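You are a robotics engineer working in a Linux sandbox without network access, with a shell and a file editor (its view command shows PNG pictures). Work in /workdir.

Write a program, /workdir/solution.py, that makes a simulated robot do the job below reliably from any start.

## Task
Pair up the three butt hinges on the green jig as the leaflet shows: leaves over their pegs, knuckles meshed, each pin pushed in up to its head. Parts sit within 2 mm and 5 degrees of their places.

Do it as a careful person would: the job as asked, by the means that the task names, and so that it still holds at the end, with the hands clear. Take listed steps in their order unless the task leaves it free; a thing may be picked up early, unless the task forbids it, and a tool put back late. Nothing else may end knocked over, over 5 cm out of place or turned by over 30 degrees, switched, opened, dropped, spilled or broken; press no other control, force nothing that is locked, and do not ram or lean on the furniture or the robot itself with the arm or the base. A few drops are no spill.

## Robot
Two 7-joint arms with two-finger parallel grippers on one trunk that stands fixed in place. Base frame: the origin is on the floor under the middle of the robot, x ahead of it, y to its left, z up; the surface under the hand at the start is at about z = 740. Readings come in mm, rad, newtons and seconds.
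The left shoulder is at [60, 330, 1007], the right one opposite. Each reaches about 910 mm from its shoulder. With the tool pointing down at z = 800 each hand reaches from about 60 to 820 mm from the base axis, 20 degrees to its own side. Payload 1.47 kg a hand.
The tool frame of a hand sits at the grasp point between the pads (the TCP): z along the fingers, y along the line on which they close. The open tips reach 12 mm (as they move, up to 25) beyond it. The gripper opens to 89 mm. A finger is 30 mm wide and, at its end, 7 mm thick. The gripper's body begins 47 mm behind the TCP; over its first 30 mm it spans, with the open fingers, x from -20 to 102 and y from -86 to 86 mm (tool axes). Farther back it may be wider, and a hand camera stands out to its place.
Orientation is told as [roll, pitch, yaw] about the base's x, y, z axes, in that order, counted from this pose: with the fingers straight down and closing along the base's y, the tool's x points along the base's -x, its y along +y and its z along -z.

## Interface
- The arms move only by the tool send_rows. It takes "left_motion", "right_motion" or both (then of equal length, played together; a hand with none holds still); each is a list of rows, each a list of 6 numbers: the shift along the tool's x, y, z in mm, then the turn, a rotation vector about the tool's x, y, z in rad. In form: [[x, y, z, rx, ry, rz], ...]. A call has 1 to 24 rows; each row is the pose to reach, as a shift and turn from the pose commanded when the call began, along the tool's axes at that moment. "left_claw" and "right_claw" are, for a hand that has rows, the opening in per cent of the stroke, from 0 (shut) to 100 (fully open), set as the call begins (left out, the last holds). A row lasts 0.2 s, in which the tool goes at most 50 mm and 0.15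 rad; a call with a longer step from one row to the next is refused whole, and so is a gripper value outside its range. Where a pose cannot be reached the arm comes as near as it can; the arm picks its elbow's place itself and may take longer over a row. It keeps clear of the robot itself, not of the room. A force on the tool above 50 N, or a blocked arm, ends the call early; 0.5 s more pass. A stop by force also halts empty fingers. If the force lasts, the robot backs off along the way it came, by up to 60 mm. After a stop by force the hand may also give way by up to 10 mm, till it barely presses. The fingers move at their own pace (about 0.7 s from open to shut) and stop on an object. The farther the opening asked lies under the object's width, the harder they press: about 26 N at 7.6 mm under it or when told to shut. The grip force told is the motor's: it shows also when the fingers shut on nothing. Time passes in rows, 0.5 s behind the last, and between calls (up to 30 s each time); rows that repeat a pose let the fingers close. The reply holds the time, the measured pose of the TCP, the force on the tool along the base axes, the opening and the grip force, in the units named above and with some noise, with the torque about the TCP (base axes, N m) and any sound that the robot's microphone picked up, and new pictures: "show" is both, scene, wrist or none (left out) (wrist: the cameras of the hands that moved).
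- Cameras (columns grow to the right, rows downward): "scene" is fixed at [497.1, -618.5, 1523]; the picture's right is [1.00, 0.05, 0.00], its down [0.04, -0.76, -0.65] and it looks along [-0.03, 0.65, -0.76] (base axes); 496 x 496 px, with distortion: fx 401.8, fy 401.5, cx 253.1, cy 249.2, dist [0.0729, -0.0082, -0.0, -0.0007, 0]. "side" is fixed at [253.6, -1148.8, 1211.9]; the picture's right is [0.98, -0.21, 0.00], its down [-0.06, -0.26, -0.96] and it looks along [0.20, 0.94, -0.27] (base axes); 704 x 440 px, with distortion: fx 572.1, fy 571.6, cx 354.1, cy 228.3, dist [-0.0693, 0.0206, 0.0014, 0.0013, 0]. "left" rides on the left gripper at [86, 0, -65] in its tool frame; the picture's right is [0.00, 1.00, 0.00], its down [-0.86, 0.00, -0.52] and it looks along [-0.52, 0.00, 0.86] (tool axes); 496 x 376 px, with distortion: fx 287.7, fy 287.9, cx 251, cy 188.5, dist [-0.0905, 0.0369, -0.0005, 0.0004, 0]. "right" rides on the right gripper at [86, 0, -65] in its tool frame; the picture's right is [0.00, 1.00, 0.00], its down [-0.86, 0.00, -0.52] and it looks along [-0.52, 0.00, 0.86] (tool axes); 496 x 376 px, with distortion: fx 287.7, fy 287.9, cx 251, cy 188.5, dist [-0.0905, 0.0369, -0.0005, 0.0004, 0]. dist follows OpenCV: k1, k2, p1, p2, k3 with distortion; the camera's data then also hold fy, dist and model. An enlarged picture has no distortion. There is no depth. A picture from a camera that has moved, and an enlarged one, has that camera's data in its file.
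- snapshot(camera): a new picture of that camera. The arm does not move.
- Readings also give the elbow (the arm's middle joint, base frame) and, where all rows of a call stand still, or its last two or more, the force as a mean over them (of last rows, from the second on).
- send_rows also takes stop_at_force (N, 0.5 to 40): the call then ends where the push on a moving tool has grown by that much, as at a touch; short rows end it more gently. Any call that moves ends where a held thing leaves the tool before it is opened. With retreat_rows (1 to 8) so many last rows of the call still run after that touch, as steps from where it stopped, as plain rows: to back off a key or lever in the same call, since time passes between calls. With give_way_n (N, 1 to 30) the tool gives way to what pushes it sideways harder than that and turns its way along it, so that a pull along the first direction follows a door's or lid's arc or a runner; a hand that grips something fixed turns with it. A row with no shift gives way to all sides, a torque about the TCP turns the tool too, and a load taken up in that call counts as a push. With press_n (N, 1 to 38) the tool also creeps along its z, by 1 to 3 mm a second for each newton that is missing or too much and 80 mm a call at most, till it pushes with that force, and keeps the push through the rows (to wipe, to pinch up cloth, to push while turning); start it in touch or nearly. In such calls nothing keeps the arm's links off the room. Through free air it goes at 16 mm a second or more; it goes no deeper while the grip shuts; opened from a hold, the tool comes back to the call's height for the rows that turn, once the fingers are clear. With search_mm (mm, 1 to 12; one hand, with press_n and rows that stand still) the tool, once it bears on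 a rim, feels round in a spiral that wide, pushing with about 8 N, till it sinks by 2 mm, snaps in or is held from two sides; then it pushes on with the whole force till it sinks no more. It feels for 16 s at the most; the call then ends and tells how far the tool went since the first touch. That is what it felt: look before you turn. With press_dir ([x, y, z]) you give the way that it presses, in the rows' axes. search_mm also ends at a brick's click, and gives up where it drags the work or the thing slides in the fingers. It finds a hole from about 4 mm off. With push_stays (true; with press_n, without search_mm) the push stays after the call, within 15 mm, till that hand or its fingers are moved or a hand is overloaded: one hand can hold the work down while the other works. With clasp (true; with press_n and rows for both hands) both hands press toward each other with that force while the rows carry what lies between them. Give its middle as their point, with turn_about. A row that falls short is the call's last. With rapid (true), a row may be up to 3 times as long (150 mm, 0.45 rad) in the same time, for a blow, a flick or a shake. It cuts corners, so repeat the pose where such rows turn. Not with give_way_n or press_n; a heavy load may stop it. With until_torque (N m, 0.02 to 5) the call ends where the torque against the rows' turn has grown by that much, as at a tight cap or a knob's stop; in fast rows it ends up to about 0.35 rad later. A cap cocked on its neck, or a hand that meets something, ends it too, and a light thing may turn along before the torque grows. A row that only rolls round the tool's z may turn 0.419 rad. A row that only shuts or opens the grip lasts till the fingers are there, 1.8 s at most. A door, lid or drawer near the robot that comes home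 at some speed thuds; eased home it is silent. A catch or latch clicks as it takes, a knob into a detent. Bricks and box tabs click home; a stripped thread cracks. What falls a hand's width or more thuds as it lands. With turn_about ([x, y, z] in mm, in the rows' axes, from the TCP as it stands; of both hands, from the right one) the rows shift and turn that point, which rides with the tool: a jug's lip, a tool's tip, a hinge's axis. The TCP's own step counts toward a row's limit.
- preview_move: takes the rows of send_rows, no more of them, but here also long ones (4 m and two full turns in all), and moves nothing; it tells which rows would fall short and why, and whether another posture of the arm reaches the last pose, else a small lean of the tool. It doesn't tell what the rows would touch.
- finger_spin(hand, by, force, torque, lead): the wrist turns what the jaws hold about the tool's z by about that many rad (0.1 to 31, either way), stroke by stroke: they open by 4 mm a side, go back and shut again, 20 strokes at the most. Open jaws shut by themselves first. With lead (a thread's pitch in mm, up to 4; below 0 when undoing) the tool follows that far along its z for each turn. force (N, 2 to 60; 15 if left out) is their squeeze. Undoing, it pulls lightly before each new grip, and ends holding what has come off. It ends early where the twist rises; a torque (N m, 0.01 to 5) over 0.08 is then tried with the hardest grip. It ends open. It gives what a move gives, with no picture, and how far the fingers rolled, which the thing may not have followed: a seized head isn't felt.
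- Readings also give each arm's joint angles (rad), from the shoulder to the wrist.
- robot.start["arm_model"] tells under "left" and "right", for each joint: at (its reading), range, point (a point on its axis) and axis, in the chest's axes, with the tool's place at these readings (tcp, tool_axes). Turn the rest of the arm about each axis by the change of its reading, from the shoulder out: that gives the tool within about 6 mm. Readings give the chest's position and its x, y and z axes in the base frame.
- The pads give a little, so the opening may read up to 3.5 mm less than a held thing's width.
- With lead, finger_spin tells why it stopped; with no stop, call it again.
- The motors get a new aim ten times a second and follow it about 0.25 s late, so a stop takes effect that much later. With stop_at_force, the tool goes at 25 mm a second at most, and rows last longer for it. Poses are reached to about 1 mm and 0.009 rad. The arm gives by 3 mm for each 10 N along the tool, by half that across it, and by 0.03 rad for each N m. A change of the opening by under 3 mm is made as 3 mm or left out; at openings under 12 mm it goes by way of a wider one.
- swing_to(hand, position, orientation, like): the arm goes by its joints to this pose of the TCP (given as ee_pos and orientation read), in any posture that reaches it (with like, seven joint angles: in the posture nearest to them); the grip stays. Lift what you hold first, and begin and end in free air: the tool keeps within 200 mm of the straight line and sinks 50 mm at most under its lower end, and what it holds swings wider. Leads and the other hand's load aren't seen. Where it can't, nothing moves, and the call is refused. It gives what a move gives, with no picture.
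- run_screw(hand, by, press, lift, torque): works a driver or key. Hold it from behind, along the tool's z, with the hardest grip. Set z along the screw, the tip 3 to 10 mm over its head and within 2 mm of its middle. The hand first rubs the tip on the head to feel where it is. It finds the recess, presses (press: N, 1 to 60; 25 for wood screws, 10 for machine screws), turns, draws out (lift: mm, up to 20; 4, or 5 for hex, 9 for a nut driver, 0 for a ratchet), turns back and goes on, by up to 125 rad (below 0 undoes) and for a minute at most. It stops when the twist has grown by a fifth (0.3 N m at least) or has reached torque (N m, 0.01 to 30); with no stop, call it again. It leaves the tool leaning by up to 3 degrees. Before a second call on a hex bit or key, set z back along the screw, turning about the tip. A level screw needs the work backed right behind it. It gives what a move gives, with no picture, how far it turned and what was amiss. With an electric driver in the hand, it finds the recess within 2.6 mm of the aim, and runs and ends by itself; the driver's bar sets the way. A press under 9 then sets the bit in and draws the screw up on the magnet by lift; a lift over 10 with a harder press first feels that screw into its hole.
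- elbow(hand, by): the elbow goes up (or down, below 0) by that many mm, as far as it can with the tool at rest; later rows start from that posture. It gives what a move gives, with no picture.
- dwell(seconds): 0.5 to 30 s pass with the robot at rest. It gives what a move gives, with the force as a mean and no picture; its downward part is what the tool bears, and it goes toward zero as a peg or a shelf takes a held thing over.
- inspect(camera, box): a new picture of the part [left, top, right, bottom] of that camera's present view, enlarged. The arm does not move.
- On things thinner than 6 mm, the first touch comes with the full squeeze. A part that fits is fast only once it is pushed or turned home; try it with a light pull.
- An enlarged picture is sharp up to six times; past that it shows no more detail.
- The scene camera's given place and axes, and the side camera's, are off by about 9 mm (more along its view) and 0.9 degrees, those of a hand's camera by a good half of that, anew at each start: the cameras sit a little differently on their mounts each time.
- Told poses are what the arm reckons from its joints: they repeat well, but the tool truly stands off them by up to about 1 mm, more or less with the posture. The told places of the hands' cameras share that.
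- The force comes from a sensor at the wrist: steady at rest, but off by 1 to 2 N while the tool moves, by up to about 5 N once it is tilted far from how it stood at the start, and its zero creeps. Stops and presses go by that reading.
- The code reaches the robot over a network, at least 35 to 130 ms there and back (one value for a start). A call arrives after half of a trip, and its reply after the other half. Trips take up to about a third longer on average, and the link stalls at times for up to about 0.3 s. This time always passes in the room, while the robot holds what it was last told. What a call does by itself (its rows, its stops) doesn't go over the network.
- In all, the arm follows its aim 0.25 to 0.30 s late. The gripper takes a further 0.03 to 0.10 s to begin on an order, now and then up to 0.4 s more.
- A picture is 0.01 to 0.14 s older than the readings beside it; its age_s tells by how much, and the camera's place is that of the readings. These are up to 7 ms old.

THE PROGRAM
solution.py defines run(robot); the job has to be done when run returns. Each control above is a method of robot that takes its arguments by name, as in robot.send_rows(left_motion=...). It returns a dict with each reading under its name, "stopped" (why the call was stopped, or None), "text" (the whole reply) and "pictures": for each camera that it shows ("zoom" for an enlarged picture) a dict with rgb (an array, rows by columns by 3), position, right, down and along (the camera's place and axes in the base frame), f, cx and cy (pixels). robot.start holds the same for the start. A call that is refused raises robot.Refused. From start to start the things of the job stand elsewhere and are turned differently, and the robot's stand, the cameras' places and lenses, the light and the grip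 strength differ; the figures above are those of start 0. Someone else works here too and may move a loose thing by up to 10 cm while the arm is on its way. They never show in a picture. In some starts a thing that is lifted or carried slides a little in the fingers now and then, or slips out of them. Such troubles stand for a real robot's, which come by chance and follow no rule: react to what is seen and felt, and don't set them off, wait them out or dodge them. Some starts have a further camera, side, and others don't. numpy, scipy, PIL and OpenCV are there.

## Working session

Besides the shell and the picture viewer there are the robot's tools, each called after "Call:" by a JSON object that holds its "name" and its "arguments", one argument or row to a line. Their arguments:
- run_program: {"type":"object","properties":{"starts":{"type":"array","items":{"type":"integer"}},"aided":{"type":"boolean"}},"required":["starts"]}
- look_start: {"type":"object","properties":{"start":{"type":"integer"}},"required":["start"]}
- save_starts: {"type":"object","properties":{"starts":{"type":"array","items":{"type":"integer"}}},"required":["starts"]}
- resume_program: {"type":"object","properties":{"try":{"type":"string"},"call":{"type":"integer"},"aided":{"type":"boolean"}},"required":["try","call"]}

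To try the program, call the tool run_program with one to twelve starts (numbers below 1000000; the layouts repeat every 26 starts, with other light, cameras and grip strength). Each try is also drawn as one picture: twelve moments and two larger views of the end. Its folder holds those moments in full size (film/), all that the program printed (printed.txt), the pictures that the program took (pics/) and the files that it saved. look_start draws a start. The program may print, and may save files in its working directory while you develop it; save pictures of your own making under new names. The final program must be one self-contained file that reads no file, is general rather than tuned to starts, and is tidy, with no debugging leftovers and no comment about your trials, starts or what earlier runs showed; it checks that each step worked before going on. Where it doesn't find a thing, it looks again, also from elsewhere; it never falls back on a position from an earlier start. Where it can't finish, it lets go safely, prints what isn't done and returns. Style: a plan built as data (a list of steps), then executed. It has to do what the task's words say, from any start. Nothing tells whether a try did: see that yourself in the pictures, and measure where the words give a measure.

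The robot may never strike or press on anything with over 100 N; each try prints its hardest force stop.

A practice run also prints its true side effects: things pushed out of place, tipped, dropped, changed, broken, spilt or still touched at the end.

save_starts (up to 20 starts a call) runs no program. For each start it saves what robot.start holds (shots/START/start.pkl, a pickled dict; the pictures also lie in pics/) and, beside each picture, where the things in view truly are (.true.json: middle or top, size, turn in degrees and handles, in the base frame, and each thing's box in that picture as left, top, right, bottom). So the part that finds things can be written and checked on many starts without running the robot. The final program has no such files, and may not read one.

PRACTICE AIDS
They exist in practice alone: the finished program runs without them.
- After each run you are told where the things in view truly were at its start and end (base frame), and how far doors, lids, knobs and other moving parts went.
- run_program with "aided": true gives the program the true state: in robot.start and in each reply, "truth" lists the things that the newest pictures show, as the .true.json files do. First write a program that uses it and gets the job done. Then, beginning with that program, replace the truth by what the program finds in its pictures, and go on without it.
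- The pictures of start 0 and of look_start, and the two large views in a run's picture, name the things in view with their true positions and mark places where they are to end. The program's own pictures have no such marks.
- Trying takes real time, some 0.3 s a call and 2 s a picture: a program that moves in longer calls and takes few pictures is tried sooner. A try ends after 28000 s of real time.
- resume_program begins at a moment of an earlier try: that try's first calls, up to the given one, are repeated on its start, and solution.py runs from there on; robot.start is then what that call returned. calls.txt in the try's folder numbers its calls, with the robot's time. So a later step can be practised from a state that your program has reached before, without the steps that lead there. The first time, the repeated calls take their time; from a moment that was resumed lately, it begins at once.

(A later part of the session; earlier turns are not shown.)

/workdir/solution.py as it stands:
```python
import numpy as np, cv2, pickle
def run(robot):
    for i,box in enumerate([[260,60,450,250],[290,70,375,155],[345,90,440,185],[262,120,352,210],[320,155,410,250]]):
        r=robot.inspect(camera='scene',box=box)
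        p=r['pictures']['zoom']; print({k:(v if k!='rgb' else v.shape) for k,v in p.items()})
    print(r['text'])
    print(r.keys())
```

View /workdir/v/a.png

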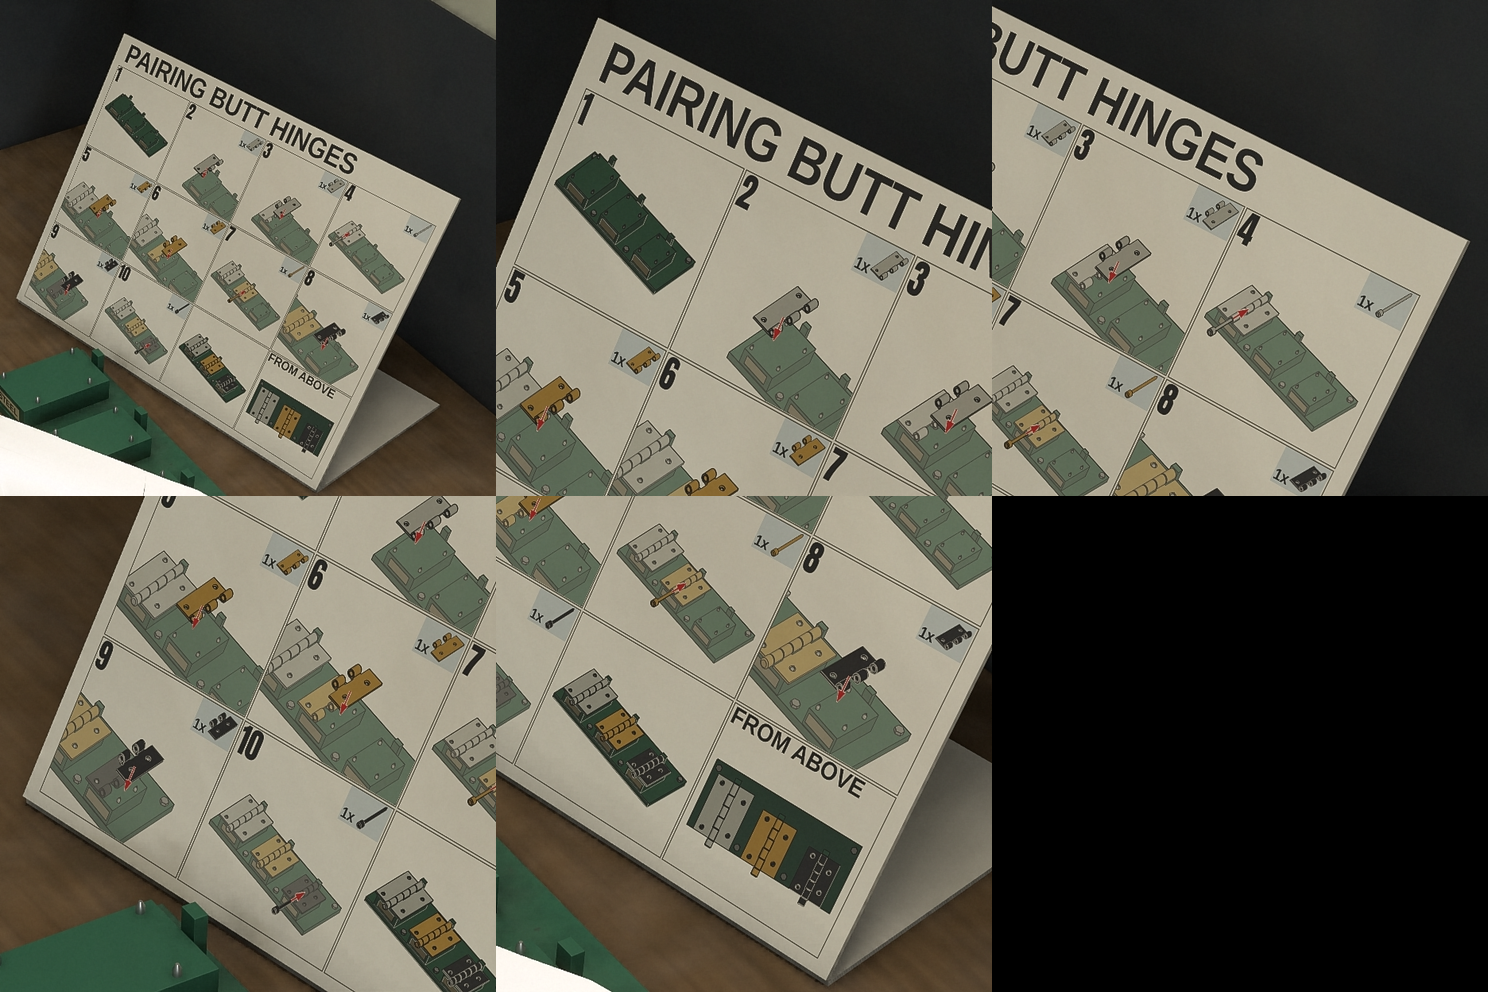

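View /workdir/runs/002_start3/film.png

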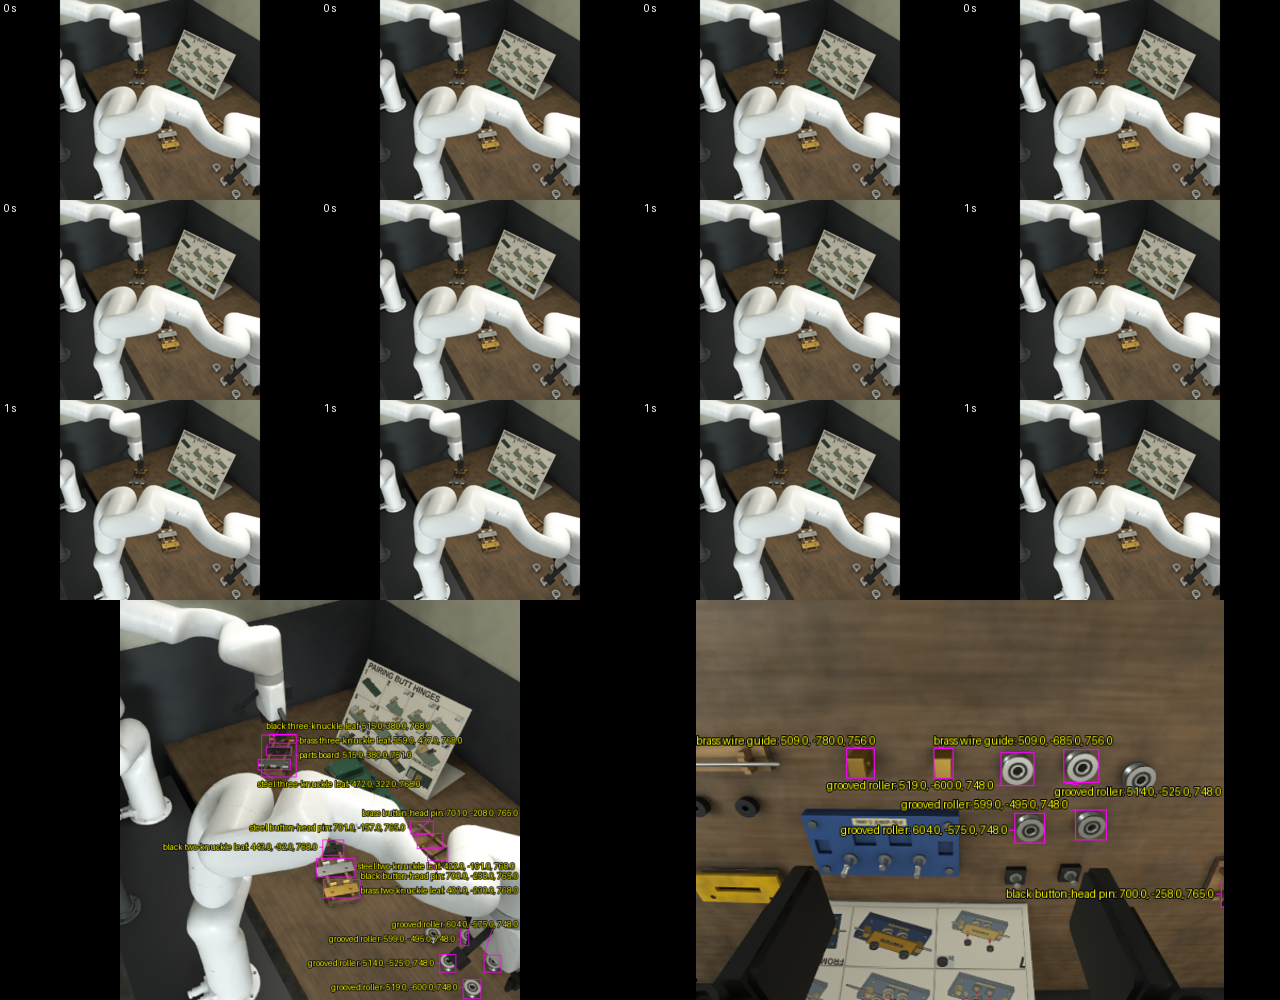

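```bash
cd /workdir; cat > lib0.py <<'E'
import numpy as np, cv2, pickle, math
from scipy.spatial.transform import Rotation as Rot
R0=np.diag([-1.,1,-1])
def rpy(r,p,y): return Rot.from_euler('xyz',[r,p,y]).as_matrix()@R0
CAMP=np.array([86.,0,-65])
class Bot:
    def __init__(s,robot):
        s.r=robot; s.last=robot.start; s.log=[]
    def pose(s,h):
        return np.array(s.last[h+'_ee_pos']),rpy(*s.last[h+'_orientation'])
    def rows(s,h,P,R,step=45,rstep=0.13):
        p0,r0=s.pose(h)
        d=r0.T@(np.array(P)-p0); w=Rot.from_matrix(r0.T@R).as_rotvec()
        n=max(1,math.ceil(np.linalg.norm(d)/step),math.ceil(np.linalg.norm(w)/rstep))
        return [list(map(float,np.r_[d,w]*(i+1)/n)) for i in range(n)]
    def go(s,h,P,R,claw=None,hold=1,step=45,rstep=0.13,**kw):
        while True:
            rows=s.rows(h,P,R,step,rstep)
            more=len(rows)+hold>24
            rows=rows[:20] if more else rows+[rows[-1]]*hold
            a={h+'_motion':rows}
            if claw is not None: a[h+'_claw']=claw
            s.last=s.r.send_rows(**a,**kw)
            if not more or s.last['stopped']: break
        return s.last
    def st(s,h,tag=''):
        l=s.last
        print(tag,'t',l['time_s'],h,l[h+'_ee_pos'],l[h+'_orientation'],'F',l[h+'_force'],'T',l[h+'_ft_torque'],'gap',l[h+'_finger_gap'],l[h+'_grip_force'],l['stopped'])
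    def look(s,h,target,dist,yaw=0,pitch=0,roll=0):
        R=rpy(roll,pitch,yaw)
        along=R@np.array([-0.5176,0,0.8556])
        P=np.array(target)-along*dist-R@CAMP
        return s.go(h,P,R)
    def zoom(s,h,box,tag=''):
        r=s.r.inspect(camera=h,box=box); p=r['pictures']['zoom']
        s.log.append(dict(tag=tag,h=h,pic=p,pose=s.pose(h)))
        return p
    def snap(s,h,tag=''):
        r=s.r.snapshot(camera=h); p=r['pictures'][h]
        s.log.append(dict(tag=tag,h=h,pic=p,pose=s.pose(h) if h in('left','right') else None))
        return p
    def save(s): pickle.dump(s.log,open('log.pkl','wb'))
def ray(p,u,v):
    x=np.array([[[u,v]]],float)
    K=np.array([[p['f'],0,p['cx']],[0,p.get('fy',p['f']),p['cy']],[0,0,1]])
    x=cv2.undistortPoints(x,K,np.array(p.get('dist',np.zeros(5)),float))[0,0]
    return x[0]*np.array(p['right'])+x[1]*np.array(p['down'])+np.array(p['along'])
def hit(p,u,v,z):
    d=ray(p,u,v); o=np.array(p['position']); return o+d*(z-o[2])/d[2]
E
python3 -c "
from lib0 import *
d=pickle.load(open('shots/0/start.pkl','rb'))
print(hit(d['pictures']['right'],388,237,770),hit(d['pictures']['left'],230,250,770))
print(hit(d['pictures']['right'],228,292,740),hit(d['pictures']['left'],293,278,740))
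"
cat > mk.sh <<'E'
#!/bin/bash
# usage: mk.sh lib main
cat "$@" > solution.py
E
chmod +x mk.sh
cat > e1.py <<'E'
def run(robot):
    b=Bot(robot)
    b.go('left',[400,250,1050],rpy(0,0,0))
    # jig from above (camera straight down)
    b.look('right',[690,0,775],260,0,0.3); b.st('right'); b.snap('right')
    b.look('right',[690,0,775],200,0,0); b.st('right'); b.snap('right')
    for box in ([0,90,200,290],[150,90,350,290],[296,90,496,290]): b.zoom('right',box)
    b.look('right',[678,-211,765],190,0,0); b.st('right'); b.snap('right')
    b.zoom('right',[130,80,370,300])
    b.look('right',[466,-189,765],190,-0.576,0); b.st('right'); b.snap('right')
    b.zoom('right',[150,90,350,290])
    b.look('left',[413,198,765],190,-0.506,0); b.st('left'); b.snap('left')
    b.zoom('left',[60,90,260,290])
    b.save()
E
./mk.sh lib0.py e1.py
```

```text
[649.48389165  35.06987697 770.        ] [652.37523405  47.26918637 770.        ]
[ 825.06761118 -243.94177442  740.        ] [759.68052912 171.55349142 740.        ]
```

```bash
cd /workdir; cat > e1.py <<'E'
def run(robot):
    b=Bot(robot)
    b.go('left',[400,300,1050],rpy(0,0,0))
    b.look('right',[650,40,775],260,0,0.4); b.st('right'); b.snap('right')
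    for box in ([60,100,240,280],[160,100,340,280],[270,100,450,280]): b.zoom('right',box)
    b.look('right',[650,40,775],200,0,-0.3); b.st('right'); b.snap('right')
    for box in ([0,90,200,290],[150,90,350,290],[296,90,496,290]): b.zoom('right',box)
    b.look('right',[678,-211,765],190,0,0); b.st('right'); b.snap('right')
    b.zoom('right',[130,80,370,300])
    b.look('right',[466,-189,765],190,-0.576,0); b.st('right'); b.snap('right')
    b.zoom('right',[150,90,350,290])
    b.look('left',[413,198,765],190,-0.506,0); b.st('left'); b.snap('left')
    b.zoom('left',[60,90,260,290])
    b.save()
E
./mk.sh lib0.py e1.py
cat > mont.py <<'E'
import sys,cv2,numpy as np,glob
def mont(ims,cols,out,scale=1.0,labels=None):
    H=max(i.shape[0] for i in ims);W=max(i.shape[1] for i in ims)
    rows=(len(ims)+cols-1)//cols
    M=np.zeros((rows*H,cols*W,3),np.uint8)
    for k,i in enumerate(ims):
        i=np.ascontiguousarray(i)
        if labels: cv2.putText(i,str(labels[k]),(4,16),0,0.5,(0,255,255),1)
        M[k//cols*H:k//cols*H+i.shape[0],k%cols*W:k%cols*W+i.shape[1]]=i
    if scale!=1: M=cv2.resize(M,None,fx=scale,fy=scale,interpolation=cv2.INTER_AREA if scale<1 else cv2.INTER_CUBIC)
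    cv2.imwrite(out,M)
if __name__=='__main__':
    cols=int(sys.argv[1]); sc=float(sys.argv[2]); fs=sys.argv[3:]
    mont([cv2.imread(f) for f in fs],cols,'v/a.png',sc,[f.split('/')[-1][:-4] for f in fs])
E
```

```text
(no output)
```

Call:
{"name": "run_program", "arguments": {
  "starts": [0],
  "aided": true
}}

```text
start 0: the program ran to its end; ended at 13 s after 20 calls; force stops 0; side effects: none; picture: runs/004_start0/film.png
truly, at the start (base frame, mm): steel three-knuckle leaf middle [378.0, 135.0, 768.0], turned 61.0 degrees; steel two-knuckle leaf middle [466.0, -189.0, 768.0], turned -123.0 degrees; steel button-head pin middle [690.0, -162.0, 765.0], turned -94.0 degrees; brass three-knuckle leaf middle [448.0, 260.0, 768.0], turned 61.0 degrees; brass two-knuckle leaf middle [426.0, -249.0, 768.0], turned -123.0 degrees; brass button-head pin middle [681.0, -212.0, 765.0], turned -94.0 degrees; black three-knuckle leaf middle [413.0, 198.0, 768.0], turned 61.0 degrees; black two-knuckle leaf middle [505.0, -129.0, 768.0], turned -123.0 degrees; black button-head pin middle [671.0, -261.0, 765.0], turned -94.0 degrees; parts board middle [466.0, -189.0, 751.0], turned -123.0 degrees; parts board middle [413.0, 198.0, 751.0], turned -119.0 degrees; pin cradle middle [678.0, -211.0, 752.0], turned -94.0 degrees
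truly, at the end (base frame, mm): steel three-knuckle leaf middle [378.0, 135.0, 768.0], turned 61.0 degrees; steel two-knuckle leaf middle [466.0, -189.0, 768.0], turned -123.0 degrees; steel button-head pin middle [690.0, -162.0, 765.0], turned -94.0 degrees; brass three-knuckle leaf middle [448.0, 260.0, 768.0], turned 61.0 degrees; brass two-knuckle leaf middle [426.0, -249.0, 768.0], turned -123.0 degrees; brass button-head pin middle [681.0, -212.0, 765.0], turned -94.0 degrees; black three-knuckle leaf middle [413.0, 198.0, 768.0], turned 61.0 degrees; black two-knuckle leaf middle [505.0, -129.0, 768.0], turned -123.0 degrees; black button-head pin middle [671.0, -261.0, 765.0], turned -94.0 degrees; parts board middle [466.0, -189.0, 751.0], turned -123.0 degrees; parts board middle [413.0, 198.0, 751.0], turned -119.0 degrees; pin cradle middle [678.0, -211.0, 752.0], turned -94.0 degrees; grooved roller middle [529.0, -500.0, 748.0], turned -90.0 degrees; grooved roller middle [599.0, -545.0, 748.0], turned -90.0 degrees; grooved roller middle [514.0, -575.0, 748.0], turned -90.0 degrees
 t 4.2 right [599.4, -25.2, 973.3] [-0.002, 0.292, -0.002] F [0.3, 0.7, -0.4] T [-0.09, 0.06, 0.03] gap 88.9 0.1 None
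 t 6.7 right [601.7, 40.3, 872.2] [0.003, -0.299, -0.002] F [-0.2, -0.2, 0.2] T [0.02, -0.02, 0.01] gap 88.9 0.0 None
 t 9.0 right [667.5, -212.0, 863.3] [0.002, -0.003, 0.0] F [0.0, 0.1, 0.0] T [-0.02, 0.0, 0.01] gap 88.9 0.0 None
 t 11.2 right [454.2, -181.2, 862.1] [-0.003, -0.002, -0.573] F [-0.2, 0.0, 0.0] T [0.01, -0.03, 0.01] gap 88.9 0.1 None
 t 13.2 left [402.9, 204.1, 862.9] [0.004, -0.003, -0.508] F [-0.1, 0.0, 0.3] T [0.0, -0.01, -0.02] gap 88.9 0.0 None
```

```bash
cd /workdir; cat runs/004_start0/calls.txt | cut -c1-200; ls runs/004_start0/pics/*.png | tail -n +5 | head -8 | xargs python3 mont.py 4 1
```

```text
1 1.8 s send_rows
2 4.2 s send_rows
3 4.3 s snapshot
4 4.4 s inspect
5 4.5 s inspect
6 4.6 s inspect
7 6.7 s send_rows
8 6.8 s snapshot
9 6.8 s inspect
10 6.9 s inspect
11 7.0 s inspect
12 9.0 s send_rows
13 9.1 s snapshot
14 9.2 s inspect
15 11.2 s send_rows
16 11.2 s snapshot
17 11.3 s inspect
18 13.2 s send_rows
19 13.2 s snapshot
20 13.3 s inspect
```

View /workdir/v/a.png

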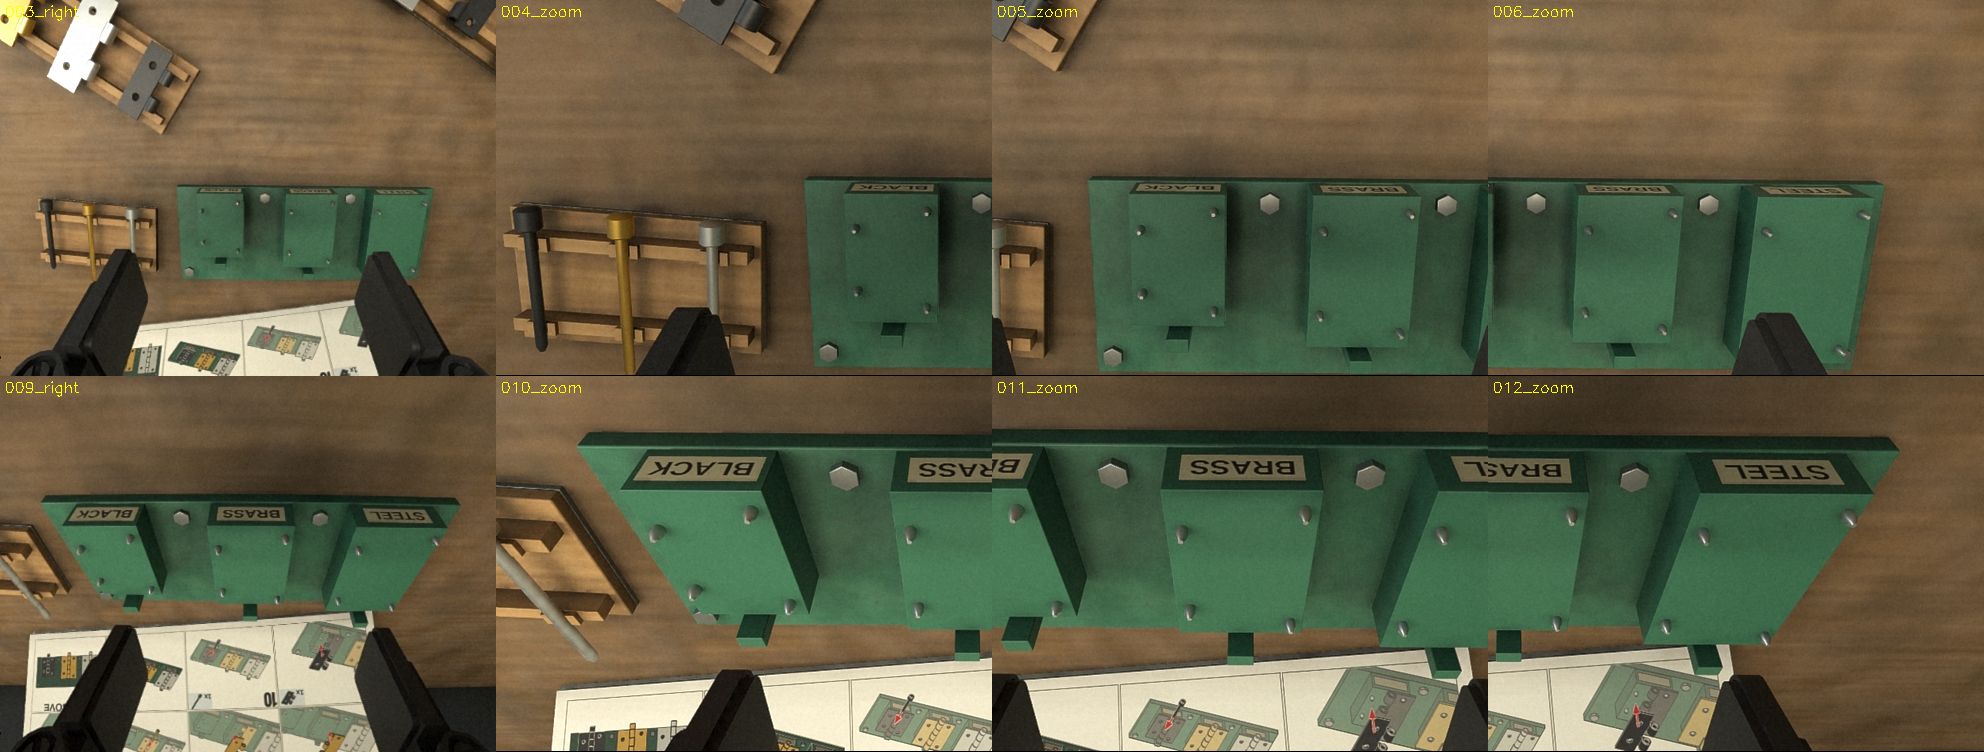

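```bash
cd /workdir; ls runs/004_start0/pics/*.png | tail -n 6 | xargs python3 mont.py 2 1.3
```

```text
(no output)
```

View /workdir/v/a.png

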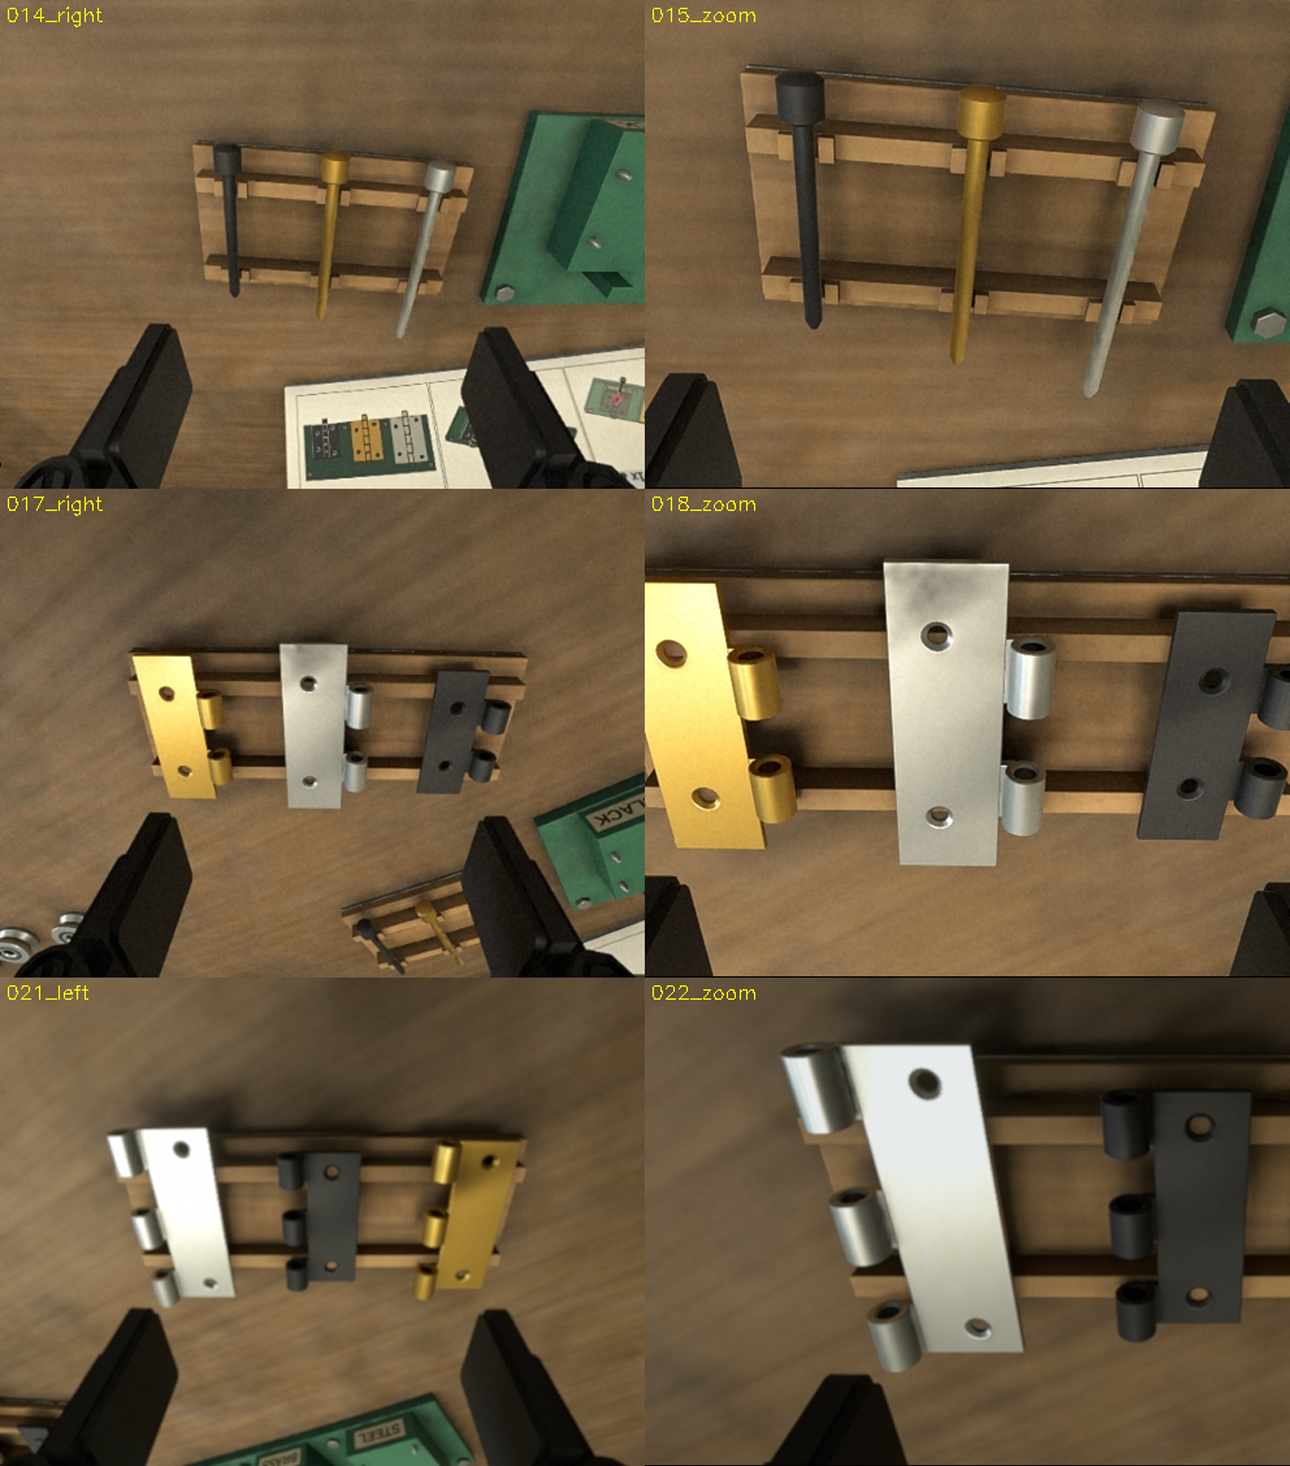

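```bash
cd /workdir; cat >> lib0.py <<'E'
def proj(p,X):
    X=np.atleast_2d(X)-np.array(p['position'])
    z=X@np.array(p['along']); x=X@np.array(p['right'])/z; y=X@np.array(p['down'])/z
    if 'dist' in p:
        k1,k2,p1,p2,k3=p['dist']; r2=x*x+y*y; s=1+k1*r2+k2*r2*r2+k3*r2**3
        x,y=x*s+2*p1*x*y+p2*(r2+2*x*x),y*s+p1*(r2+2*y*y)+2*p2*x*y
    return np.c_[p['f']*x+p['cx'],p.get('fy',p['f'])*y+p['cy']]
def zoom_at(b,h,p,X,half,tag):
    u,v=proj(p,X)[0]; d=(np.array(X)-p['position'])@p['along']; w=half*p['f']/d; hh=w*376/496
    u=np.clip(u,w,496-w); v=np.clip(v,hh,376-hh)
    return b.zoom(h,[int(u-w),int(v-hh),int(u+w),int(v+hh)],tag)
E
cat > e1.py <<'E'
def run(robot):
    b=Bot(robot)
    b.go('left',[300,480,1050],rpy(0,0,0))
    h='right'
    for k,(yaw,pitch,dist) in enumerate([(0,0.35,230),(0,-0.1,220),(0.7,0,240),(1.4,-0.2,260),(-0.7,0,240),(-1.3,-0.2,260),(0,-0.65,260)]):
        b.look(h,[650,40,775],dist,yaw,pitch); b.st(h); p=b.snap(h,f'jig{k}')
        for y,z in((-45,765),(45,775),(135,785)): zoom_at(b,h,p,[650,y,z],75,f'jig{k}')
    b.go(h,[500,-100,950],rpy(0,0,0))
    for k,(yaw,pitch,dist) in enumerate([(0,0.5,190),(0,-0.3,180),(1.2,-0.3,200),(-1.0,0,190)]):
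        b.look(h,[680,-211,765],dist,yaw,pitch); b.st(h); p=b.snap(h,f'pin{k}')
        zoom_at(b,h,p,[680,-211,765],85,f'pin{k}')
        zoom_at(b,h,p,[655,-211,765],35,f'pin{k}')
        zoom_at(b,h,p,[715,-211,765],35,f'pin{k}')
    b.go(h,[500,-200,950],rpy(0,0,0))
    for k,(yaw,pitch,dist) in enumerate([(-0.576,0.54,190),(-0.576,-0.2,180),(0.6,0,200),(-0.576,-0.75,210)]):
        b.look(h,[466,-189,765],dist,yaw,pitch); b.st(h); p=b.snap(h,f'two{k}')
        for c in ([466,-189,765],[426,-249,765],[505,-129,765]): zoom_at(b,h,p,c,70 if k<3 else 40,f'two{k}')
    b.go(h,[450,0,950],rpy(0,0,0))
    for k,(yaw,pitch,dist) in enumerate([(0,0.45,190),(0.2,-0.2,190),(1.0,0,200)]):
        b.look(h,[413,198,765],dist,yaw,pitch); b.st(h); p=b.snap(h,f'three{k}')
        for c in ([378,135,765],[448,260,765],[413,198,765]): zoom_at(b,h,p,c,72,f'three{k}')
    b.save()
E
./mk.sh lib0.py e1.py
```

```text
(no output)
```

Call:
{"name": "run_program", "arguments": {
  "starts": [0]
}}

```text
start 0: the program ran to its end; ended at 60 s after 94 calls; force stops 0; side effects: none; picture: runs/005_start0/film.png
truly, at the start (base frame, mm): steel three-knuckle leaf middle [378.0, 135.0, 768.0], turned 61.0 degrees; steel two-knuckle leaf middle [466.0, -189.0, 768.0], turned -123.0 degrees; steel button-head pin middle [690.0, -162.0, 765.0], turned -94.0 degrees; brass three-knuckle leaf middle [448.0, 260.0, 768.0], turned 61.0 degrees; brass two-knuckle leaf middle [426.0, -249.0, 768.0], turned -123.0 degrees; brass button-head pin middle [681.0, -212.0, 765.0], turned -94.0 degrees; black three-knuckle leaf middle [413.0, 198.0, 768.0], turned 61.0 degrees; black two-knuckle leaf middle [505.0, -129.0, 768.0], turned -123.0 degrees; black button-head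 pin middle [671.0, -261.0, 765.0], turned -94.0 degrees; parts board middle [466.0, -189.0, 751.0], turned -123.0 degrees; parts board middle [413.0, 198.0, 751.0], turned -119.0 degrees; pin cradle middle [678.0, -211.0, 752.0], turned -94.0 degrees
truly, at the end (base frame, mm): steel three-knuckle leaf middle [378.0, 135.0, 768.0], turned 61.0 degrees; steel two-knuckle leaf middle [466.0, -189.0, 768.0], turned -123.0 degrees; steel button-head pin middle [690.0, -162.0, 765.0], turned -94.0 degrees; brass three-knuckle leaf middle [448.0, 260.0, 768.0], turned 61.0 degrees; brass two-knuckle leaf middle [426.0, -249.0, 768.0], turned -123.0 degrees; brass button-head pin middle [681.0, -212.0, 765.0], turned -94.0 degrees; black three-knuckle leaf middle [413.0, 198.0, 768.0], turned 61.0 degrees; black two-knuckle leaf middle [505.0, -129.0, 768.0], turned -123.0 degrees; black button-head pin middle [671.0, -261.0, 765.0], turned -94.0 degrees; parts board middle [413.0, 198.0, 751.0], turned -119.0 degrees; parts board middle [466.0, -189.0, 751.0], turned -123.0 degrees
 t 6.4 right [608.1, -11.8, 944.8] [0.0, 0.272, 0.005] F [-0.3, 0.6, -0.3] T [-0.07, -0.03, 0.02] gap 88.9 0.1 None
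 t 8.5 right [610.1, 40.1, 895.3] [-0.005, -0.099, 0.003] F [0.0, -0.5, 0.0] T [0.07, -0.01, 0.01] gap 88.9 0.1 None
 t 11.6 right [621.2, 14.8, 914.0] [0.002, -0.004, 0.694] F [-0.2, 0.0, 0.0] T [0.01, -0.03, 0.0] gap 88.9 0.1 None
 t 13.9 right [626.3, -5.0, 916.8] [0.016, -0.078, 0.967] F [0.0, -0.5, 0.1] T [0.08, 0.01, 0.0] gap 88.9 0.1 None
 t 18.4 right [621.5, 64.6, 915.5] [0.0, 0.0, -0.698] F [0.1, 0.0, 0.1] T [0.01, 0.02, 0.01] gap 88.9 0.0 None
 t 20.1 right [623.1, 84.6, 917.1] [-0.015, -0.08, -0.951] F [0.1, 0.1, -0.1] T [-0.02, 0.01, 0.0] gap 88.9 0.0 None
 t 23.2 right [516.2, 39.2, 871.4] [-0.003, -0.651, 0.01] F [-0.3, -0.9, 0.8] T [0.11, 0.04, 0.09] gap 88.9 0.0 None
 t 27.6 right [659.4, -183.1, 880.0] [0.0, 0.375, -0.005] F [0.0, 0.4, -0.5] T [-0.06, 0.02, 0.02] gap 88.9 0.0 None
 t 30.1 right [646.8, -211.8, 848.1] [-0.005, -0.302, 0.002] F [-0.1, -0.3, 0.5] T [0.04, 0.0, 0.02] gap 88.9 0.1 None
 t 32.6 right [657.2, -239.6, 856.0] [0.003, -0.304, 0.754] F [0.5, -0.7, 0.7] T [0.08, 0.09, 0.04] gap 88.9 0.1 None
 t 36.5 right [673.1, -200.5, 862.7] [-0.004, -0.003, -1.005] F [0.2, 0.1, 0.5] T [-0.02, 0.04, 0.0] gap 88.9 0.0 None
 t 41.5 right [499.0, -210.8, 854.2] [-0.003, 0.546, -0.58] F [0.4, 0.2, -0.6] T [0.0, 0.1, 0.03] gap 88.9 0.1 None
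 t 43.8 right [445.5, -175.8, 851.1] [0.003, -0.206, -0.571] F [-0.4, 0.3, 0.6] T [-0.03, -0.05, 0.0] gap 88.9 0.0 None
 t 47.0 right [451.6, -198.9, 871.0] [0.003, 0.005, 0.598] F [0.3, 0.4, -0.2] T [-0.07, 0.05, 0.0] gap 88.9 0.1 None
 t 50.4 right [386.9, -137.2, 833.6] [0.008, -0.754, -0.58] F [-0.5, 0.1, 1.0] T [0.04, 0.02, 0.02] gap 88.9 0.0 None
 t 54.9 right [446.1, 188.5, 862.2] [0.004, 0.434, -0.002] F [0.2, 0.0, -0.9] T [-0.02, 0.07, 0.03] gap 88.9 0.2 None
 t 57.4 right [380.5, 192.5, 857.2] [-0.009, -0.203, 0.207] F [0.3, -0.3, 0.3] T [0.04, 0.05, 0.02] gap 88.9 0.0 None
 t 59.9 right [404.1, 183.3, 871.4] [0.007, -0.002, 1.0] F [0.2, 0.2, 0.0] T [-0.03, 0.04, 0.0] gap 88.9 0.1 None
```

```bash
cd /workdir; ls runs/005_start0; cp runs/005_start0/log.pkl geo0.pkl; python3 -c "
import pickle
from mont import *
L=pickle.load(open('geo0.pkl','rb'))
print([(i,l['tag']) for i,l in enumerate(L)])
ids=[1,2,3,9,10,11,21,22,23,25,26,27]
mont([L[i]['pic']['rgb'][...,::-1] for i in ids],3,'v/a.png',1,ids)
ids=[29,30,31,33,34,35,45,46,47,57,58,59]
mont([L[i]['pic']['rgb'][...,::-1] for i in ids],3,'v/b.png',1,ids)
"
```

```text
calls.txt
film
film.png
log.pkl
pics
printed.txt
solution.py
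[(0, 'jig0'), (1, 'jig0'), (2, 'jig0'), (3, 'jig0'), (4, 'jig1'), (5, 'jig1'), (6, 'jig1'), (7, 'jig1'), (8, 'jig2'), (9, 'jig2'), (10, 'jig2'), (11, 'jig2'), (12, 'jig3'), (13, 'jig3'), (14, 'jig3'), (15, 'jig3'), (16, 'jig4'), (17, 'jig4'), (18, 'jig4'), (19, 'jig4'), (20, 'jig5'), (21, 'jig5'), (22, 'jig5'), (23, 'jig5'), (24, 'jig6'), (25, 'jig6'), (26, 'jig6'), (27, 'jig6'), (28, 'pin0'), (29, 'pin0'), (30, 'pin0'), (31, 'pin0'), (32, 'pin1'), (33, 'pin1'), (34, 'pin1'), (35, 'pin1'), (36, 'pin2'), (37, 'pin2'), (38, 'pin2'), (39, 'pin2'), (40, 'pin3'), (41, 'pin3'), (42, 'pin3'), (43, 'pin3'), (44, 'two0'), (45, 'two0'), (46, 'two0'), (47, 'two0'), (48, 'two1'), (49, 'two1'), (50, 'two1'), (51, 'two1'), (52, 'two2'), (53, 'two2'), (54, 'two2'), (55, 'two2'), (56, 'two3'), (57, 'two3'), (58, 'two3'), (59, 'two3'), (60, 'three0'), (61, 'three0'), (62, 'three0'), (63, 'three0'), (64, 'three1'), (65, 'three1'), (66, 'three1'), (67, 'three1'), (68, 'three2'), (69, 'three2'), (70, 'three2'), (71, 'three2')]
```

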